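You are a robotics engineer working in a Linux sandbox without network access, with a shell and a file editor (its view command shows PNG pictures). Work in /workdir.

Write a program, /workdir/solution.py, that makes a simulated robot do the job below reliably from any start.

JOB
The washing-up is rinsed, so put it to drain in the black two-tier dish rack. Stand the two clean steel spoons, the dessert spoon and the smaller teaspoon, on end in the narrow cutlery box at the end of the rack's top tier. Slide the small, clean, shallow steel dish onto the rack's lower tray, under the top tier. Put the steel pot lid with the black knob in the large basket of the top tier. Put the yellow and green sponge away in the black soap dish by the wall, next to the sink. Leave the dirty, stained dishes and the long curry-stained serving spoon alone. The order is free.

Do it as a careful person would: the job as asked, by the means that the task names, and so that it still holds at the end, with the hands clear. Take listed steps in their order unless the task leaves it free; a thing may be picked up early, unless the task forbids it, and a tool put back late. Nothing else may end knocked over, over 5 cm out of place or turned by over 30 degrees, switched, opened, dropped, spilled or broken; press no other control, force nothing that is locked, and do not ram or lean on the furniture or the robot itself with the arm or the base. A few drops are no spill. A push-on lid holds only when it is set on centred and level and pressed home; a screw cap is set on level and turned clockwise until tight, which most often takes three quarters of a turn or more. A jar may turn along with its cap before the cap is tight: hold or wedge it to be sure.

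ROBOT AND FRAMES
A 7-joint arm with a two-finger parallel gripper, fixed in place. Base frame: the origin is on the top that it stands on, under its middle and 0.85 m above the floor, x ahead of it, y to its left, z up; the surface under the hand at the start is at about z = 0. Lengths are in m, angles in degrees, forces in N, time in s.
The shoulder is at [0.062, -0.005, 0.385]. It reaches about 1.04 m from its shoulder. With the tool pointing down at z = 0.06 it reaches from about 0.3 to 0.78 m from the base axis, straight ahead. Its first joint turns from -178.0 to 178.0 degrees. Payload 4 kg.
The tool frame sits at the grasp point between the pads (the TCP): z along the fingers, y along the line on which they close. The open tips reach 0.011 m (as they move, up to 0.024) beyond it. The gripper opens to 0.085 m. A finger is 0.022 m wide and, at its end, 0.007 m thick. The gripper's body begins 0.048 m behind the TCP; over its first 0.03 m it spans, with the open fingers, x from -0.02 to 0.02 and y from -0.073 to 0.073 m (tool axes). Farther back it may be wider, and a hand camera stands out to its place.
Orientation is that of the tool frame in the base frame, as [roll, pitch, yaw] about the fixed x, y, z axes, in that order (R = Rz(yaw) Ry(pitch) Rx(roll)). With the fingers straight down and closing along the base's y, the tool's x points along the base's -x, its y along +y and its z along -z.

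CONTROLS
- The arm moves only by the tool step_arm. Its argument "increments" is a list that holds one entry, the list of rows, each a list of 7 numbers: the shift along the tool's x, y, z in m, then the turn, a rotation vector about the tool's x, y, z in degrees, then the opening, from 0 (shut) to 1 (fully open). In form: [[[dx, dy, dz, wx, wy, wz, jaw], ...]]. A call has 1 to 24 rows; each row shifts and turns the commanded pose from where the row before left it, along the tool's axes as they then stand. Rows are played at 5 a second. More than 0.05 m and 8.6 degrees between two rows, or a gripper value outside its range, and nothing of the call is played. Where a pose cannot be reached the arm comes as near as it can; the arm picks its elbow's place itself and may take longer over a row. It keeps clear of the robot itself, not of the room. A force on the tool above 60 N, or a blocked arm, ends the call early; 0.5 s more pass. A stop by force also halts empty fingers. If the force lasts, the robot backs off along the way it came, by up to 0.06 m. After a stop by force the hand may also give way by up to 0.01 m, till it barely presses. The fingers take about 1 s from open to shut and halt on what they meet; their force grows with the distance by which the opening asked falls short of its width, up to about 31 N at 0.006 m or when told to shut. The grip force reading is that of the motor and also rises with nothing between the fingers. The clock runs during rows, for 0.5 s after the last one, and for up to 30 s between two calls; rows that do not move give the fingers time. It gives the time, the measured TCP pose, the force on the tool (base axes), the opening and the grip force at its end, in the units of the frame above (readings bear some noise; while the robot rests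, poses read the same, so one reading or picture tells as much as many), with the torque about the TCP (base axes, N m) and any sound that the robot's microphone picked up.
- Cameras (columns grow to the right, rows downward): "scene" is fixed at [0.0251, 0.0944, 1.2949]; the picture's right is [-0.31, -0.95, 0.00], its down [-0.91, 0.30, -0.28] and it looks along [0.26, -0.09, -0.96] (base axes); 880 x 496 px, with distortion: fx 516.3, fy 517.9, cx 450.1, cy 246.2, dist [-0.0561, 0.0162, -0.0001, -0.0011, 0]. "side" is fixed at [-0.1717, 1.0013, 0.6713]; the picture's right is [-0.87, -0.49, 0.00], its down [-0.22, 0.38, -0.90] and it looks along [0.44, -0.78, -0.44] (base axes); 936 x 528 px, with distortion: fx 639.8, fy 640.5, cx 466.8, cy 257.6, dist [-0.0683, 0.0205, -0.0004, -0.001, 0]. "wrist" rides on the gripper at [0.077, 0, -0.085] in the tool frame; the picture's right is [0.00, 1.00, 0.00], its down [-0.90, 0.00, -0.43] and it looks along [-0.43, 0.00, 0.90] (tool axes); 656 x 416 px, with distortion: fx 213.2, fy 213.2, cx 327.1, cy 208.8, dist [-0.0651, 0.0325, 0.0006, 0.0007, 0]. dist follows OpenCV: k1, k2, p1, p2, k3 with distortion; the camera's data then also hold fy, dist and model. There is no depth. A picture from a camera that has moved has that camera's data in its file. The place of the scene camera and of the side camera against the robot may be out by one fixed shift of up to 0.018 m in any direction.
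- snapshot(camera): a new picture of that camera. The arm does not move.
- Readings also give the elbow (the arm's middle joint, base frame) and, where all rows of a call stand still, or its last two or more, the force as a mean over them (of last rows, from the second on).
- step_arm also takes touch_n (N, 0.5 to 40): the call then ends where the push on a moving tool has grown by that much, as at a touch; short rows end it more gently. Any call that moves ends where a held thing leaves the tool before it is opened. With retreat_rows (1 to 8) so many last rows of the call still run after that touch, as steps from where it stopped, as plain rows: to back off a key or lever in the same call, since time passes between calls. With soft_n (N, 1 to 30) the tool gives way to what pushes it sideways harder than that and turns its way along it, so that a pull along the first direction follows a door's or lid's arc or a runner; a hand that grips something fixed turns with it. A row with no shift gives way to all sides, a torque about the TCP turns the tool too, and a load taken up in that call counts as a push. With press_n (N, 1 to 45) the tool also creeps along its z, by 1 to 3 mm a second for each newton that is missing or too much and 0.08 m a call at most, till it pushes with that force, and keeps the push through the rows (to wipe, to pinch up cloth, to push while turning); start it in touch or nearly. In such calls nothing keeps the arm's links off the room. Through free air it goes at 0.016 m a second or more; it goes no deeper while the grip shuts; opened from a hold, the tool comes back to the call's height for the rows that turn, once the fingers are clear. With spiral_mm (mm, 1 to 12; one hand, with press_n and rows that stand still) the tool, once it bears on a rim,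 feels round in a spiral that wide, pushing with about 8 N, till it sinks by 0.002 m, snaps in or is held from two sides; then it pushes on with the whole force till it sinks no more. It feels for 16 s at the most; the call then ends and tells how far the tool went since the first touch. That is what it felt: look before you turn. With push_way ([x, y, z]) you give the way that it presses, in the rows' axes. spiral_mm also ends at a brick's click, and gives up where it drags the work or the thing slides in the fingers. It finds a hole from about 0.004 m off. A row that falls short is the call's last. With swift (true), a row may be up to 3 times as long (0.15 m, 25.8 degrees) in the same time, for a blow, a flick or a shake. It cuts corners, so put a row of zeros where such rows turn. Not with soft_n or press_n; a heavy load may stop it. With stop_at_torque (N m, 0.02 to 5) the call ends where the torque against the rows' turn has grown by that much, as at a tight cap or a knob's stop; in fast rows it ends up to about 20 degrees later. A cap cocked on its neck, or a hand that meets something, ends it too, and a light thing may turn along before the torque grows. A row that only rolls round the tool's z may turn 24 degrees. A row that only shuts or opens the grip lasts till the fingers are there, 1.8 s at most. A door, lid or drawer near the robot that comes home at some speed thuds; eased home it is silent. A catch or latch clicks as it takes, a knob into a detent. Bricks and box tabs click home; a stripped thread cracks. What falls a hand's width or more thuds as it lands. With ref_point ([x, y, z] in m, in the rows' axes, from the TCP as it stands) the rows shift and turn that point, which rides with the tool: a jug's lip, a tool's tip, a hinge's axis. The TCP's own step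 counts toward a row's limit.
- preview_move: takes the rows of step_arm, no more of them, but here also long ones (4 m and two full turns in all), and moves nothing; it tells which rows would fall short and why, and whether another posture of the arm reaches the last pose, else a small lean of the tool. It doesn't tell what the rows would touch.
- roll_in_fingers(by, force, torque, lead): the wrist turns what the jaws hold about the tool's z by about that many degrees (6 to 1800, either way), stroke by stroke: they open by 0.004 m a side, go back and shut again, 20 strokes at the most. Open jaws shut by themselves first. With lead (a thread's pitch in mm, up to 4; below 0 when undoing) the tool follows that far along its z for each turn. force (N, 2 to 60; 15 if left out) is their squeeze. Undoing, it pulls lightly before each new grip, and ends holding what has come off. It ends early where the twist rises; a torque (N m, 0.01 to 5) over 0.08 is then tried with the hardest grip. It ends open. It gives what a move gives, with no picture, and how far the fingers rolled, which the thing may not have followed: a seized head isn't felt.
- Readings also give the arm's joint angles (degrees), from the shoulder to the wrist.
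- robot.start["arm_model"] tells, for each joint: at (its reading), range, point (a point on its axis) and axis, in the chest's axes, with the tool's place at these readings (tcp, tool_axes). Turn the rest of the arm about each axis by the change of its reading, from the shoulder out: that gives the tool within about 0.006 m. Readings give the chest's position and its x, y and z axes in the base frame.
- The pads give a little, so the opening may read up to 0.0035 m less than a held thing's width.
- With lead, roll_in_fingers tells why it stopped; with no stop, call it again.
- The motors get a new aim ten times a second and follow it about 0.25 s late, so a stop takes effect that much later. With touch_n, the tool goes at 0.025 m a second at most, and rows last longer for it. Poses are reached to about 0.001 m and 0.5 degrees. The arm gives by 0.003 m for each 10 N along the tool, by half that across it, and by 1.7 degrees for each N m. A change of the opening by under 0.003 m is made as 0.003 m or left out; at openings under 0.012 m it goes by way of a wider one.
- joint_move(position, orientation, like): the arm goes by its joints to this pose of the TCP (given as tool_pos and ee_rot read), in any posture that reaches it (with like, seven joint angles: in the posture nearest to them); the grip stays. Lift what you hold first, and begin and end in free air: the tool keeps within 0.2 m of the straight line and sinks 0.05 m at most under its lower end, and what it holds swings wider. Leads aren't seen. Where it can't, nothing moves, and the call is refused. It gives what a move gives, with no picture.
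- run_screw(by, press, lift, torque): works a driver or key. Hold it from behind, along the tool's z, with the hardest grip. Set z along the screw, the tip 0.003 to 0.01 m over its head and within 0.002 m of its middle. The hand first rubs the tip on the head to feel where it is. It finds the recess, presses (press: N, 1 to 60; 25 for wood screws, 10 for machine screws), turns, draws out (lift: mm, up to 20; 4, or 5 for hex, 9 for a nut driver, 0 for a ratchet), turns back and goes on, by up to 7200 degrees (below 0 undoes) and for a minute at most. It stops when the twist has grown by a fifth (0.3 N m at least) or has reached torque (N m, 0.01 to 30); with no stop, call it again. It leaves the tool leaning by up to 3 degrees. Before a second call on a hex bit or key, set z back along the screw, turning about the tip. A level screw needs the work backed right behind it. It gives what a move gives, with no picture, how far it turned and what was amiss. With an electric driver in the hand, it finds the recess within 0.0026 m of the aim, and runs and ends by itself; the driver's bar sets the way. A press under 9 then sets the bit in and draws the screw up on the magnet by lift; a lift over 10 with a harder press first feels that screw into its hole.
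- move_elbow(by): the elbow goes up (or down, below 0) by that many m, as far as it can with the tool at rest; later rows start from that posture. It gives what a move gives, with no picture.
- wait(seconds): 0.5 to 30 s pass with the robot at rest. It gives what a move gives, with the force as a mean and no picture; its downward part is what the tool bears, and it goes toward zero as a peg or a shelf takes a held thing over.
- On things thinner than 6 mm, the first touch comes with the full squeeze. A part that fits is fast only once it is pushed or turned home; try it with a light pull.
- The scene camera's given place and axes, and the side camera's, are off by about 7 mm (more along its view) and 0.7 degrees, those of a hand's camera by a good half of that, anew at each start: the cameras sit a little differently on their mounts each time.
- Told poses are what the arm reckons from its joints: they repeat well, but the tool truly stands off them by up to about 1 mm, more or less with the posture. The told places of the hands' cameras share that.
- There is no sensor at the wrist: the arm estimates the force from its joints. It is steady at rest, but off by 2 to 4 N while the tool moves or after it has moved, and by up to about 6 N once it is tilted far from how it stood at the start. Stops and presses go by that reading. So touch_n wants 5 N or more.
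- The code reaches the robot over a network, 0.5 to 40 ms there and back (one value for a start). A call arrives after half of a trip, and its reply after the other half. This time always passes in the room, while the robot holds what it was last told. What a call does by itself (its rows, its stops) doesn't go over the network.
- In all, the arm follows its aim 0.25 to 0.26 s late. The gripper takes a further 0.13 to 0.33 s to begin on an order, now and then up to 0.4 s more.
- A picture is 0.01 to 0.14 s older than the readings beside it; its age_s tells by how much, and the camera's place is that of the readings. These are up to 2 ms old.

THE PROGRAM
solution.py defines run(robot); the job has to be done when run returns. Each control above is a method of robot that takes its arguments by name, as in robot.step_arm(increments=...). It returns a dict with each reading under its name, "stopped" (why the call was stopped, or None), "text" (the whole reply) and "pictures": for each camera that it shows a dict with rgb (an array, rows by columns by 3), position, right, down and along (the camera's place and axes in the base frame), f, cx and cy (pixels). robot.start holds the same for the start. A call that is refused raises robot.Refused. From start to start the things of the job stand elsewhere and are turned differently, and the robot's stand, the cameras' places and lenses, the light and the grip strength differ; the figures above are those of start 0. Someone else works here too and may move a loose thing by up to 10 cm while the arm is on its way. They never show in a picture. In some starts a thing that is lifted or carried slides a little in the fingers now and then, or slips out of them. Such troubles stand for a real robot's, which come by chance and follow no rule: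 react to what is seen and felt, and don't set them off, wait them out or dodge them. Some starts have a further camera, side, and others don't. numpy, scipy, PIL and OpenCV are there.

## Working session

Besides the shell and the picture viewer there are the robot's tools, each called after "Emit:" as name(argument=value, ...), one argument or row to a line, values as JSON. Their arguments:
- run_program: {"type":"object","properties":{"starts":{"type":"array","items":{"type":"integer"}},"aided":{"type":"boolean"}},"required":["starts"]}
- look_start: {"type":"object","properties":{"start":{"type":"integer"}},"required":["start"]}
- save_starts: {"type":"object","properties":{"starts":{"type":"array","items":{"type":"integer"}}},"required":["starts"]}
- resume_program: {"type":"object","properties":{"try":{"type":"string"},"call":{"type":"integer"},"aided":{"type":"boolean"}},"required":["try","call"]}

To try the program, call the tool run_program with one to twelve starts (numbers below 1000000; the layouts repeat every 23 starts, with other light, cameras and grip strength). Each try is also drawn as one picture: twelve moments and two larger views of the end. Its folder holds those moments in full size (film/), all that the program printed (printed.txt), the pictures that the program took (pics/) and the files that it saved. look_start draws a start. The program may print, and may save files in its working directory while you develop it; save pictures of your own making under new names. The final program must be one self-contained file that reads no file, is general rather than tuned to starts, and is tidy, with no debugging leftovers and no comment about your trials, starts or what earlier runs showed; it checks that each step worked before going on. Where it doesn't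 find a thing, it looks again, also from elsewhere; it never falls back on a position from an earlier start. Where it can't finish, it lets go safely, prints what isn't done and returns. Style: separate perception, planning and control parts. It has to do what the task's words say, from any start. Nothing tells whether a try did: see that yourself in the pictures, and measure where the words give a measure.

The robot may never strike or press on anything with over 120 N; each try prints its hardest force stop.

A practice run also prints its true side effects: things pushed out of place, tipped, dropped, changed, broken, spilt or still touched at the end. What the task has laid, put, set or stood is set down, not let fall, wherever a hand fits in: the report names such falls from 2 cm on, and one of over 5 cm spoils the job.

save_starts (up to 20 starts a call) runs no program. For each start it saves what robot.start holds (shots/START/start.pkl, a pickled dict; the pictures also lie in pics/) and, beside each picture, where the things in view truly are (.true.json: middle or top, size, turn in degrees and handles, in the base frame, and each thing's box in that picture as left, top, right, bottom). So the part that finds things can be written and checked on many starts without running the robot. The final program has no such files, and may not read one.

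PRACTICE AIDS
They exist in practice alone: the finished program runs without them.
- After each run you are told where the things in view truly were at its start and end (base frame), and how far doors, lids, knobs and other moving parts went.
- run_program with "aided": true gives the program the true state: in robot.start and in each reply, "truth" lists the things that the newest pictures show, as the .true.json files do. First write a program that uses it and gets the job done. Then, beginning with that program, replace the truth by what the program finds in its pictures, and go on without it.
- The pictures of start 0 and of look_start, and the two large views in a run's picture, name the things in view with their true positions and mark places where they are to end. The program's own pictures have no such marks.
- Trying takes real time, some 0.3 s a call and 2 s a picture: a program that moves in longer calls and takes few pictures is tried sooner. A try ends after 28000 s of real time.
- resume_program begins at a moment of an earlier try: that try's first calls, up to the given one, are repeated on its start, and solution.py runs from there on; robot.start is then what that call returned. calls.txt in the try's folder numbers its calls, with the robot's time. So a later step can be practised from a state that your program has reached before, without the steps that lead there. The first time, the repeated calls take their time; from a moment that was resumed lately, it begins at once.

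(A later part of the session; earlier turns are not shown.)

```bash
cd /workdir; ls; wc -l dev/src/* dev/*.py; cat dev/src/00_head.py dev/src/20_kin.py
```

```text
dev
pics
runs
shots
solution.py
start0
   97 dev/src/00_head.py
  136 dev/src/20_kin.py
  149 dev/src/22_plan.py
  186 dev/src/24_task.py
   87 dev/src/30_arm.py
   32 dev/base.py
   15 dev/base2.py
   50 dev/cal.py
   27 dev/cam.py
   36 dev/devlib.py
   24 dev/e1.py
   28 dev/e2.py
   39 dev/e3.py
   28 dev/fake.py
   83 dev/kin.py
   13 dev/mont.py
   10 dev/summ.py
   16 dev/summ2.py
   26 dev/t.py
 1082 total
"""Puts the rinsed washing-up in the dish rack and the sponge in the soap dish.

Perception finds the furniture and the things with the hand's camera, planning chooses grasps and
collision-free motions, and control carries them out and checks each step.
Lengths are in metres and poses are 4 x 4 matrices in the base frame.
"""
import heapq
import itertools
from dataclasses import dataclass, field

import cv2
import numpy as np
from scipy import ndimage
from scipy.optimize import least_squares
from scipy.spatial.transform import Rotation as Rot

# Geometry ---------------------------------------------------------------------------------------

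X, Y, Z = np.eye(3)


def unit(v):
    v = np.asarray(v, float)
    return v / np.maximum(np.linalg.norm(v, axis=-1, keepdims=True), 1e-12)


def spin(axis, angle):
    """Rotation matrices about a unit axis by angles in radians (any batch shape)."""
    x, y, z = axis
    k = np.array([[0, -z, y], [z, 0, -x], [-y, x, 0]], float)
    a = np.asarray(angle, float)[..., None, None]
    return np.eye(3) + np.sin(a) * k + (1 - np.cos(a)) * (k @ k)


def frame(position=(0, 0, 0), rotation=np.eye(3)):
    pose = np.eye(4)
    pose[:3, :3], pose[:3, 3] = rotation, position
    return pose


def shift(x=0.0, y=0.0, z=0.0):
    return frame((x, y, z))


def turn(axis, degrees):
    return frame(rotation=spin(axis, np.radians(degrees)))


def flat(x, y, yaw=0.0, z=0.0):
    """The pose of a thing that stands level."""
    return shift(x, y, z) @ turn(Z, yaw)


def yaw_of(pose):
    return np.degrees(np.arctan2(pose[1, 0], pose[0, 0]))


def place(pose, points):
    """Points given in a pose's own axes, in the base frame."""
    return np.asarray(points, float) @ pose[:3, :3].T + pose[:3, 3]


def hand(heading=0.0, tilt=0.0, bank=0.0):
    """The tool's orientation, in degrees. The camera looks toward the heading. A positive tilt swings
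    the fingers from straight down toward the heading (camera below), a positive bank to its left."""
    return turn(Z, heading) @ turn(X, bank) @ turn(Y, -tilt) @ np.diag([-1.0, 1.0, -1.0, 1.0])


def between(a, b, step=0.01, degrees=3.0):
    """Evenly spaced poses on the straight way from a to b, without a."""
    move, twist = b[:3, 3] - a[:3, 3], Rot.from_matrix(a[:3, :3].T @ b[:3, :3]).as_rotvec()
    count = int(np.ceil(max(np.linalg.norm(move) / step, np.degrees(np.linalg.norm(twist)) / degrees, 1)))
    return [frame(a[:3, 3] + t * move, a[:3, :3] @ Rot.from_rotvec(t * twist).as_matrix())
            for t in np.arange(1, count + 1) / count]


def raised(pose, by):
    return shift(z=by) @ pose


inv = np.linalg.inv


# What the things look like ------------------------------------------------------------------------

LID, DISH, SPONGE, TEASPOON, SPOON = "pot lid", "steel dish", "sponge", "teaspoon", "dessert spoon"
LID_RADIUS, LID_HEIGHT, KNOB_RADIUS, KNOB_LEVEL = 0.105, 0.056, 0.018, 0.049
DISH_RADIUS, DISH_HEIGHT = 0.046, 0.03
SPONGE_SIZE = (0.09, 0.06, 0.032)
SPOON_LENGTH = {TEASPOON: 0.14, SPOON: 0.189}
# Stations along a spoon from the handle's end to the bowl's tip: place, half width and height, in lengths.
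SPOON_SHAPE = np.array([[-0.5, 0.022, 0.008], [-0.42, 0.03, 0.008], [-0.3, 0.027, 0.016], [-0.13, 0.021, 0.048],
                        [0.0, 0.017, 0.069], [0.13, 0.016, 0.09], [0.18, 0.03, 0.08], [0.22, 0.078, 0.072],
                        [0.3, 0.103, 0.068], [0.38, 0.094, 0.068], [0.45, 0.062, 0.07], [0.5, 0.012, 0.073]])
# The rack, in its own frame: x from its open front to its back, y toward the cutlery box.
RACK_HALF, RACK_TOP, TIER_FLOOR, TRAY_FLOOR, RIB_TOP = (0.146, 0.243), 0.273, 0.179, 0.033, 0.217
DIVIDER, BASKET_MIDDLE = 0.134, -0.048


# Planning: the arm and the room -------------------------------------------------------------------

FULL_OPENING = 0.085


class Kinematics:
    """Forward and inverse kinematics from the robot's own arm model. Joint angles are in radians."""

    def __init__(self, start):
        model, chest = start["arm_model"], np.array(start["chest position"], float)
        points, axes = np.array(model["point"]) + chest, unit(model["axis"])
        tcp, tool = np.array(model["tcp"]) + chest, np.array(model["tool_axes"]).T
        for j in range(6, -1, -1):
            back = spin(axes[j], -np.radians(model["at"][j]))
            points[j + 1:] = (points[j + 1:] - points[j]) @ back.T + points[j]
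            axes[j + 1:] = axes[j + 1:] @ back.T
            tcp, tool = back @ (tcp - points[j]) + points[j], back @ tool
        self.axes, self.tool = np.round(axes), np.round(tool)
        self.points = np.vstack([points, tcp])
        self.limits = np.radians(model["range"])
        self.shoulder = np.array([points[0, 0], points[0, 1], points[1, 2]])
        self.upper, self.fore = points[3, 2] - points[1, 2], points[5, 2] - points[3, 2]
        self.wrist = tcp[2] - points[5, 2]

    def forward(self, q):
        """Joint points followed by the TCP (n, 8, 3), joint axes (n, 7, 3) and tool rotations (n, 3, 3)."""
        q = np.atleast_2d(q)
        link = np.broadcast_to(np.eye(3), (len(q), 3, 3))
        points, axes = [np.broadcast_to(self.points[0], (len(q), 3))], []
        for j in range(7):
            axes.append(link @ self.axes[j])
            link = link @ spin(self.axes[j], q[:, j])
            points.append(points[-1] + link @ (self.points[j + 1] - self.points[j]))
        return np.stack(points, 1), np.stack(axes, 1), link @ self.tool

    def pose(self, q):
        points, _, tool = self.forward(q)
        return frame(points[0, 7], tool[0])

    def follow(self, q, pose, steps=2):
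        """The postures that the least joint motion leads to from q, and how far each misses the pose."""
        q = np.array(np.atleast_2d(q), float)
        for step in range(steps + 1):
            points, axes, tool = self.forward(q)
            twist = Rot.from_matrix(pose[:3, :3] @ tool.transpose(0, 2, 1)).as_rotvec()
            error = np.hstack([pose[:3, 3] - points[:, 7], 0.3 * twist])
            if step < steps:
                jac = np.concatenate([np.cross(axes, points[:, 7:] - points[:, :7]), 0.3 * axes], 2)
                gram = jac.transpose(0, 2, 1) @ jac + 1e-5 * np.eye(6)
                q += (jac @ np.linalg.solve(gram, error[..., None]))[..., 0]
        return q, np.linalg.norm(error, axis=1)

    def slack(self, q):
        """The distance to the nearest joint limit."""
        return np.minimum(q - self.limits[:, 0], self.limits[:, 1] - q).min(-1)

    def postures(self, pose):
        """Postures that reach a pose, for a range of elbow swivels and both ways of bending the wrist."""
        reach = pose[:3, 3] - self.wrist * pose[:3, 2] - self.shoulder
        span = np.linalg.norm(reach)
        bend = (span ** 2 - self.upper ** 2 - self.fore ** 2) / (2 * self.upper * self.fore)
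        if abs(bend) >= 1:
            return np.zeros((0, 7))
        along, line = (span ** 2 + self.upper ** 2 - self.fore ** 2) / (2 * span), reach / span
        aside = spin(line, np.radians(np.arange(-60, 61, 10))) @ unit(Z - line[2] * line)
        elbow = along * line + np.sqrt(self.upper ** 2 - along ** 2) * aside
        q = np.zeros((len(elbow), 7))
        q[:, 0], q[:, 1] = np.arctan2(elbow[:, 1], elbow[:, 0]), np.arccos(elbow[:, 2] / self.upper)
        link = spin(self.axes[0], q[:, 0]) @ spin(self.axes[1], q[:, 1])
        fore = np.einsum("nji,nj->ni", link, reach - elbow)
        q[:, 2], q[:, 3] = -np.arctan2(fore[:, 1], fore[:, 0]), np.arccos(bend)
        link = link @ spin(self.axes[2], q[:, 2]) @ spin(self.axes[3], q[:, 3])
        rest = link.transpose(0, 2, 1) @ pose[:3, :3] @ self.tool.T
        q[:, 4] = -np.arctan2(rest[:, 1, 2], rest[:, 0, 2])
        q[:, 5] = np.arccos(np.clip(rest[:, 2, 2], -1, 1))
        q[:, 6] = -np.arctan2(rest[:, 2, 1], -rest[:, 2, 0])
        flipped = q.copy()
        flipped[:, 4:] = q[:, 4:] * [1, -1, 1] - np.pi * np.sign(q[:, 4:]) * [1, 0, 1]
        q, miss = self.follow(np.vstack([q, flipped]), pose, steps=3)
        return q[(miss < 0.001) & (self.slack(q) > 0)]


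def fingertip(opening):
    """How far the fingertips reach beyond the TCP."""
    return np.interp(opening, [0, 0.026, 0.045, 0.065, 0.085], [0.024, 0.0238, 0.0215, 0.0175, 0.011])


def hand_spheres(opening):
    """Spheres (x, y, z, radius) in the tool frame: those that fill the pads, and the rest of the hand."""
    tip, half = fingertip(opening), opening / 2
    pads = [(x, side * (half + 0.0035), tip - back, 0.0035)
            for x in (-0.0078, 0.0078) for side in (-1, 1) for back in (0.003, 0.017, 0.031)]
    knuckle, hinge = np.array([half + 0.014, tip - 0.047]), np.array([0.051 + opening / 8, -0.068])
    body = [(x, side * y, z, 0.012) for x in (-0.008, 0.008) for side in (-1, 1)
            for y, z in np.linspace(knuckle, hinge, 4)]
    body += [(0, y, -0.078, 0.02) for y in (-0.025, 0, 0.025)]
    body += [(0.026 * np.cos(a), 0.026 * np.sin(a), -0.099, 0.013) for a in np.arange(8) * np.pi / 4]
    body += [(0, 0, z, 0.04) for z in np.arange(-0.125, -0.26, -0.025)]
    body += [(-0.048, y, z, 0.012) for y in (-0.007, 0.007) for z in (-0.093, -0.105, -0.118)]
    body += [(0.083, 0, -0.098, 0.02), (0.053, 0, -0.11, 0.012)]
    body += [(0.062, y, -0.153, 0.019) for y in (-0.031, -0.01, 0.01, 0.031)]
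    return np.array(pads), np.array(body)


@dataclass
class Solid:
    """An upright box with rounded corners: its footprint is half +- (x, y), widened by a radius."""
    name: str
    pose: np.ndarray
    half: tuple
    bottom: float
    top: float
    radius: float = 0.0


def box(name, pose, xs, ys, zs):
    centre = pose @ shift(np.mean(xs), np.mean(ys))
    return Solid(name, centre, (np.ptp(xs) / 2, np.ptp(ys) / 2), min(zs), max(zs))


def drum(name, centre, radius, bottom, top):
    return Solid(name, flat(*centre[:2]), (0, 0), bottom, top, radius)


def distance(solids, points):
    """Signed distances (solid, point) from points to solids."""
    rows = np.array([[*s.pose[:2, 3], *s.pose[:2, 0], *s.half, s.bottom, s.top, s.radius] for s in solids])
    cx, cy, cos, sin, half_x, half_y, bottom, top, radius = rows.T[:, :, None].astype(np.float32)
    x, y, z = np.asarray(points, np.float32).reshape(-1, 3).T
    u = np.abs((x - cx) * cos + (y - cy) * sin) - half_x
    v = np.abs((y - cy) * cos - (x - cx) * sin) - half_y
    side = np.hypot(np.maximum(u, 0), np.maximum(v, 0)) + np.minimum(np.maximum(u, v), 0) - radius
    height = np.maximum(bottom - z, z - top)
    return np.hypot(np.maximum(side, 0), np.maximum(height, 0)) + np.minimum(np.maximum(side, height), 0)
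```

```bash
cd /workdir; cat dev/src/22_plan.py dev/src/24_task.py
```

```text
@dataclass
class Load:
    """What the hand carries: spheres in the tool frame, and the tool-frame direction to be kept upward."""
    spheres: np.ndarray = field(default_factory=lambda: np.zeros((0, 4)))
    up: np.ndarray = None


class Planner:
    """Checks postures against the solids of the room, and finds ways between them."""
    LIMIT_SLACK = np.radians(3)
    ARM_MARGIN = 0.015
    FREE_MARGIN = 0.02
    OWN_PARTS = [box("plate", np.eye(4), (-0.11, 0.135), (-0.15, 0.225), (0, 0.1)),
                 drum("pole", (-0.05, 0.165), 0.05, 0, 1.5)]
    COLUMN = drum("column", (0.06, 0), 0.07, 0, 0.45)

    def __init__(self, kinematics):
        self.kin = kinematics
        self.solids = []

    def spheres_gap(self, centres, radii, solids):
        """The least gap between each set of spheres (n, k, 3) and the solids."""
        low, high = centres.min((0, 1)), centres.max((0, 1))
        reach = distance(solids, (low + high) / 2)[:, 0] - np.linalg.norm(high - low) / 2 - radii.max()
        near = [solid for solid, gap in zip(solids, reach) if gap < 0.08]
        if not near:
            return np.full(len(centres), 0.08)
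        gaps = distance(near, centres).min(0).reshape(centres.shape[:2]) - radii
        return np.minimum(gaps.min(1), 0.08)

    def hand_gap(self, poses, spheres, skip=()):
        """The gap between spheres that ride on the tool and the room, at each pose."""
        if not len(spheres):
            return np.full(len(poses), 0.08)
        poses = np.asarray(poses)
        centres = spheres[:, :3] @ poses[:, :3, :3].transpose(0, 2, 1) + poses[:, None, :3, 3]
        solids = [s for s in self.solids if s.name not in skip] + self.OWN_PARTS + [self.COLUMN]
        return self.spheres_gap(centres, spheres[:, 3], solids)

    def arm_gap(self, q):
        """The gap between the arm's links and the room, less the margin that they must keep."""
        points = self.kin.forward(q)[0]
        shoulder, elbow, wrist = points[:, 1:2], points[:, 3:4], points[:, 5:6]
        t = np.linspace(0.2, 1, 6)[:, None]
        centres = np.concatenate([shoulder + t * (elbow - shoulder), elbow + t * (wrist - elbow)], 1)
        radii = np.array([0.055] * 5 + [0.075] + [0.055] * 5 + [0.058])
        return self.spheres_gap(centres, radii, self.solids + self.OWN_PARTS) - self.ARM_MARGIN

    def freedom(self, q, opening, load):
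        """Positive for postures that are fit for travel: clear of everything, with the load upright."""
        points, _, tool = self.kin.forward(q)
        poses = np.concatenate([tool, points[:, 7, :, None]], 2)
        spheres = np.vstack([*hand_spheres(opening), load.spheres])
        gap = np.minimum(self.arm_gap(q), self.hand_gap(poses, spheres) - self.FREE_MARGIN)
        if load.up is not None:
            gap = np.minimum(gap, 0.2 * ((tool @ load.up)[:, 2] - np.cos(np.radians(35))))
        return gap

    def straight(self, q, poses):
        """Follows straight tool moves through the poses from each posture in q. Returns the postures
        that manage it within the limits and clear of the room, and those in which they end."""
        first, last = np.atleast_2d(q), np.atleast_2d(q)
        for a, b in zip(poses, poses[1:]):
            for pose in between(a, b, step=0.025, degrees=6):
                if not len(first):
                    return first, last
                moved, miss = self.kin.follow(last, pose)
                good = ((miss < 0.002) & (self.kin.slack(moved) > self.LIMIT_SLACK)
                        & (np.abs(moved - last).max(1) < 0.45) & (self.arm_gap(moved) > 0))
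                first, last = first[good], moved[good]
        return first, last

    def effort(self, start, q):
        """The cost of going to postures q: joint travel, and more for cramped or swivelled postures."""
        cramp = np.maximum(0.3 - self.kin.slack(q), 0) + np.maximum(0.3 - np.abs(q[:, 5]), 0)
        return np.abs(q - start).max(1) + 0.2 * np.abs(q - start).sum(1) + 5 * cramp + 0.7 * np.abs(q[:, 2])

    def entries(self, start, poses):
        """Postures at the first pose from which the tool can go straight through the rest, easiest first."""
        q = self.kin.postures(poses[0])
        if len(q):
            q = q[(self.kin.slack(q) > self.LIMIT_SLACK) & (self.arm_gap(q) > 0)]
        first, last = self.straight(q, poses)
        order = np.argsort(self.effort(start, first))
        return first[order], last[order]

    def route(self, start, goal, opening, load, seed=0):
        """Postures to pass on a free way from start to goal, straight in joint space; None if there is none."""
        rng = np.random.default_rng(seed)
        ends = np.minimum(self.freedom(np.array([start, goal]), opening, load) - 0.001, 0)
        known = {}

        def passable(nodes, a, b):
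            key = (nodes[a].tobytes(), nodes[b].tobytes())
            if key not in known:
                count = int(np.abs(nodes[b] - nodes[a]).max() / 0.035) + 2
                q = np.linspace(nodes[a], nodes[b], count)
                need = np.zeros(count)
                for end, gap in zip((start, goal), ends):
                    need = np.minimum(need, np.where(np.abs(q - end).max(1) < 0.25, gap, 0))
                known[key] = all((self.freedom(q[part], opening, load) >= need[part]).all()
                                 for part in (slice(count // 2 % 6, None, 6), slice(None)))
            return known[key]

        for count in (0, 60, 240):
            nodes = np.vstack([start, goal, self.stopovers(start, goal, count, rng)])
            nodes = nodes[(self.freedom(nodes, opening, load) > 0.005) | (np.arange(len(nodes)) < 2)]
            apart = np.abs(nodes[:, None] - nodes)
            cost = apart.max(2) + 0.15 * apart.sum(2) + 0.3
            queue, parent, tried = [(0.0, 0.0, 0, 0)], {}, 0
            while queue and tried < 1500:
                _, spent, node, source = heapq.heappop(queue)
                if node in parent:
                    continue
                tried += 1
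                if node != source and not passable(nodes, source, node):
                    continue
                parent[node] = source
                if node == 1:
                    way = [1]
                    while parent[way[-1]]:
                        way.append(parent[way[-1]])
                    return nodes[way[::-1]]
                for other in set(range(len(nodes))) - set(parent):
                    total = spent + cost[node, other]
                    heapq.heappush(queue, (total + 1.5 * cost[other, 1] * (other != 1), total, other, node))
        return None

    def stopovers(self, start, goal, count, rng):
        """Random postures near the ends and between them, with the tool raised and drawn in."""
        found = []
        for _ in range(count):
            t = np.clip(rng.uniform(-0.3, 1.3), 0, 1)
            q = start + t * (goal - start)
            pose = self.kin.pose(q)
            outward = unit((pose[:3, 3] - self.kin.shoulder) * [1, 1, 0])
            spot = self.kin.shoulder * [1, 1, 0] + rng.uniform(0.3, 0.5) * outward + rng.uniform(0.2, 0.52) * Z
            aim = frame(pose[:3, 3] + rng.uniform(0.3, 1) * (spot - pose[:3, 3]) + rng.normal(0, 0.03, 3), pose[:3, :3])
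            if 0 < t < 1 and rng.random() < 0.6:
                side = self.kin.pose(start if rng.random() < 0.5 else goal)[:3, :3]
                twist = Rot.from_matrix(pose[:3, :3] @ side.T).as_quat()
                aim[:3, :3] = Rot.from_quat(twist * [0, 0, 1, 1] + [0, 0, 0, 1e-9]).as_matrix() @ side
            for pose in between(pose, aim, step=0.1, degrees=20):
                q = self.kin.follow(q, pose, steps=1)[0]
            found.append(q[0])
        found = np.array(found).reshape(-1, 7)
        return found[self.kin.slack(found) > self.LIMIT_SLACK]


# Planning: grasps and places ----------------------------------------------------------------------

def rack_solids(rack):
    length = (-0.246, 0.246)
    solids = [box("tier floor", rack, (-0.119, 0.119), length, (0.175, TIER_FLOOR)),
              box("tray floor", rack, (-0.14, 0.14), length, (0, TRAY_FLOOR)),
              box("ribs", rack, (-0.045, 0.045), (-0.22, 0.12), (TIER_FLOOR, RIB_TOP)),
              box("rack", rack, (-0.13, 0.13), (DIVIDER - 0.011, DIVIDER), (TIER_FLOOR, 0.271))]
    for s in (-1, 1):
        solids += [box("rack", rack, (s * 0.117, s * 0.122), length, (0.175, 0.215)),
                   box("rack", rack, (s * 0.122, s * 0.132), length, (0.21, RACK_TOP)),
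                   box("rack", rack, (s * 0.13, s * 0.146), length, (0.252, RACK_TOP)),
                   box("rack", rack, (-0.146, 0.146), (s * 0.222, s * 0.246), (0, RACK_TOP)),
                   box("tray rim", rack, (s * 0.129, s * 0.146), length, (0, 0.047))]
    return solids


def thing_solids(name, pose):
    """The room that a thing takes up where it lies."""
    z = pose[2, 3]
    if name == LID:
        return [drum(name, pose[:3, 3], LID_RADIUS, z, z + 0.012), drum(name, pose[:3, 3], 0.07, z, z + 0.022),
                drum(name, pose[:3, 3], 0.021, z, z + LID_HEIGHT)]
    if name == DISH:
        return [drum(name, pose[:3, 3], DISH_RADIUS, z, z + DISH_HEIGHT)]
    if name == SPONGE:
        return [Solid(name, pose, np.divide(SPONGE_SIZE[:2], 2), z, z + SPONGE_SIZE[2])]
    n = SPOON_LENGTH[name]
    return [box(name, pose, (-0.5 * n, 0.2 * n), (-0.03 * n, 0.03 * n), (z, z + 0.09 * n)),
            box(name, pose, (0.2 * n, 0.5 * n), (-0.1 * n, 0.1 * n), (z, z + 0.08 * n))]


def thing_spheres(name):
    """Spheres (x, y, z, radius) that outline a thing in its own frame."""
    def ring(radius, z, size, count):
        angles = np.arange(count) * 2 * np.pi / count
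        return [((radius - size) * np.cos(a), (radius - size) * np.sin(a), z, size) for a in angles]

    if name == LID:
        return np.array(ring(LID_RADIUS, 0.007, 0.007, 30) + ring(0.06, 0.01, 0.01, 10))
    if name == DISH:
        return np.array(ring(DISH_RADIUS, 0.025, 0.005, 14) + ring(0.04, 0.005, 0.005, 14))
    if name == SPONGE:
        return np.array([(x, y, z, 0.008) for x in np.linspace(-0.038, 0.038, 4)
                         for y in (-0.023, 0, 0.023) for z in (0.008, 0.024)])
    shape = SPOON_SHAPE * SPOON_LENGTH[name]
    edge = [(x, side * max(half - 0.003, 0), z, 0.003) for x, half, z in shape for side in (-1, 1)]
    return np.array(edge + [(0.33 * SPOON_LENGTH[name], 0, 0.008, 0.008)])


@dataclass
class Grasp:
    """The tool's pose in a thing's frame, the openings before and in the grip, and how awkward it is."""
    tool: np.ndarray
    opening: float
    closed: float
    cost: float = 0.0

    def load(self, name):
        spheres = thing_spheres(name)
        spheres[:, :3] = place(inv(self.tool), spheres[:, :3])
        return Load(spheres, self.tool[2, :3] if name in (LID, DISH) else None)


def pinch(spot, orientation, depth, lowest=None, opening=0.0):
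    """The tool's pose with the point that lies `depth` along it at a spot. With `lowest`, the pose is
    lifted or lowered so that the lowest corner of the fingertips is at that height."""
    tool = shift(*spot) @ orientation @ shift(z=-depth)
    if lowest is not None:
        corners = [(x, y * (opening / 2 + 0.005), fingertip(opening)) for x in (-0.011, 0.011) for y in (-1, 1)]
        tool = raised(tool, lowest - place(tool, corners)[:, 2].min())
    return tool


def grasps(name, only_to_move=False):
    """Ways to take a thing. More of them will do where it is only to be moved on the counter."""
    found = []
    if name == LID:
        for heading, tilt in itertools.product(range(0, 360, 30), (0, -15, -30, -45)):
            found.append(Grasp(pinch((0, 0, KNOB_LEVEL), hand(heading, tilt), 0.008), 0.07, 0, abs(tilt) / 15))
    elif name == DISH:
        for heading, side, tilt in itertools.product(range(0, 360, 20), (-1, 1), (0, -25) if only_to_move else (50,)):
            tool = pinch((0, side * 0.042, 0.027), hand(0, tilt, -side * 10), 0.009 if tilt > 0 else 0.006)
            found.append(Grasp(turn(Z, heading) @ raised(tool, 0.002 * (tilt > 0)), 0.026, 0, abs(tilt) / 25))
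    elif name == SPONGE:
        for end, tilt, bank, skew in itertools.product((0, 180), (0, -15, 15, -30, 30, -45, -60),
                                                       (0, -12, 12), (0, -15, 15)):
            tool = pinch((0, 0, 0.016), hand(end + skew, tilt, bank), 0.006, 0.002, 0.06)
            cost = abs(tilt) / 30 + abs(bank) / 8 + abs(skew) / 10
            found.append(Grasp(tool, FULL_OPENING, 0.035, cost))
    else:
        spot = (-0.14 * SPOON_LENGTH[name], 0, 0)
        ways = (itertools.product((0, 180), (0, -15, 15, -30, 30, -45), (0, -10, 10, -20, 20)) if only_to_move
                else itertools.product((180,), (-45, -38), (0, -8, 8)))
        for heading, tilt, bank in ways:
            cost = abs(bank) / 8 + (abs(tilt) / 30 if only_to_move else (tilt + 45) / 10)
            found.append(Grasp(pinch(spot, hand(heading, tilt, bank), 0.016, 0.001, 0.022), 0.022, 0, cost))
    return sorted(found, key=lambda grasp: grasp.cost)


@dataclass
class Berth:
    """The poses that a thing passes on its way to rest, and the solids that it may touch there."""
    way: list
    rests_on: tuple
    cost: float = 0.0


def spoon_tip(name):
    return SPOON_SHAPE[-1] * [1, 0, 1] * SPOON_LENGTH[name]


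def berths(name, grasp, rack, soap, free_corners):
    """Ways to put a thing where the job wants it, when it is held in a certain grasp."""
    found = []
    held_yaw = yaw_of(grasp.tool @ hand())
    if name == LID:
        for heading in range(0, 360, 30):
            rest = rack @ flat(0, BASKET_MIDDLE, heading - held_yaw, RIB_TOP)
            found.append(Berth([raised(rest, 0.085), rest], ("ribs",)))
    elif name == DISH:
        for depth, y, heading in itertools.product((-0.066, -0.072, -0.078), np.arange(-0.16, 0.17, 0.02), range(-45, 46, 15)):
            rest = rack @ flat(depth, y, heading - held_yaw, TRAY_FLOOR)
            back = -(rest @ grasp.tool)[:3, 2]
            out = -rack[:3, 0]
            way = [frame(0.05 * back + 0.03 * out + 0.01 * Z) @ rest, frame(0.028 * back) @ rest, frame(0.008 * back) @ rest, rest]
            found.append(Berth(way, ("tray floor", "tray rim"), -100 * depth + abs(heading) / 45))
    elif name == SPONGE:
        for end, skew in itertools.product((0, 180), (0, -15, 15, -30, 30, 90)):
            rest = soap @ flat(0.038, 0, end + skew, 0.016)
            found.append(Berth([raised(rest, 0.065), rest], ("soap dish",), abs(skew) / 30))
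    else:
        for side, swing in itertools.product(free_corners, (0, -10, 10)):
            foot = rack @ shift(side * 0.098, DIVIDER + 0.028, TIER_FLOOR)
            away = 90 + side * 45 + swing
            rest = foot @ turn(Z, away) @ turn(Y, 90 - 11) @ shift(*-spoon_tip(name))
            found.append(Berth([raised(rest, 0.125), rest], ("tier floor",), abs(swing) / 10))
    return sorted(found, key=lambda berth: berth.cost)


@dataclass
class Transfer:
    grasp: Grasp
    berth: Berth


def pick_poses(name, pose, grasp):
    """The tool above the thing, and in the grip."""
    grip = pose @ grasp.tool
    return [raised(grip, 0.07 if name == LID else 0.06), grip]


def berth_poses(berth, grasp):
    """The tool along the way to the thing's rest, and then drawn back from it."""
    poses = [pose @ grasp.tool for pose in berth.way]
    return poses + [poses[-1] @ shift(z=-0.035)]


class Strategy:
    """Chooses grasps and places that the arm can reach without touching anything else."""
    CLOSE_MARGIN = 0.004

    def __init__(self, planner):
        self.planner = planner

    def clear(self, poses, spheres, skip=(), margin=CLOSE_MARGIN):
        way = [poses[0]] + [p for a, b in zip(poses, poses[1:]) for p in between(a, b)]
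        return (self.planner.hand_gap(way[-1:], spheres, skip).min() > margin
                and self.planner.hand_gap(way, spheres, skip).min() > margin)

    def pick_postures(self, name, pose, grasp, start):
        poses = pick_poses(name, pose, grasp)
        pads, body = hand_spheres(grasp.opening)
        if not (self.clear(poses, body, (name,)) and self.clear(poses, pads, (name, "counter"))):
            return []
        return self.planner.entries(start, poses)[0]

    def berth_postures(self, name, berth, grasp, start):
        poses = berth_poses(berth, grasp)
        pads, body = hand_spheres(grasp.opening)
        if not (self.clear(poses[:-1], body, (name,)) and self.clear(poses[:-1], pads, (name, *berth.rests_on))
                and self.clear(poses[:-1], grasp.load(name).spheres, (name, *berth.rests_on), 0.001)):
            return []
        return self.planner.entries(start, poses)[0]
```

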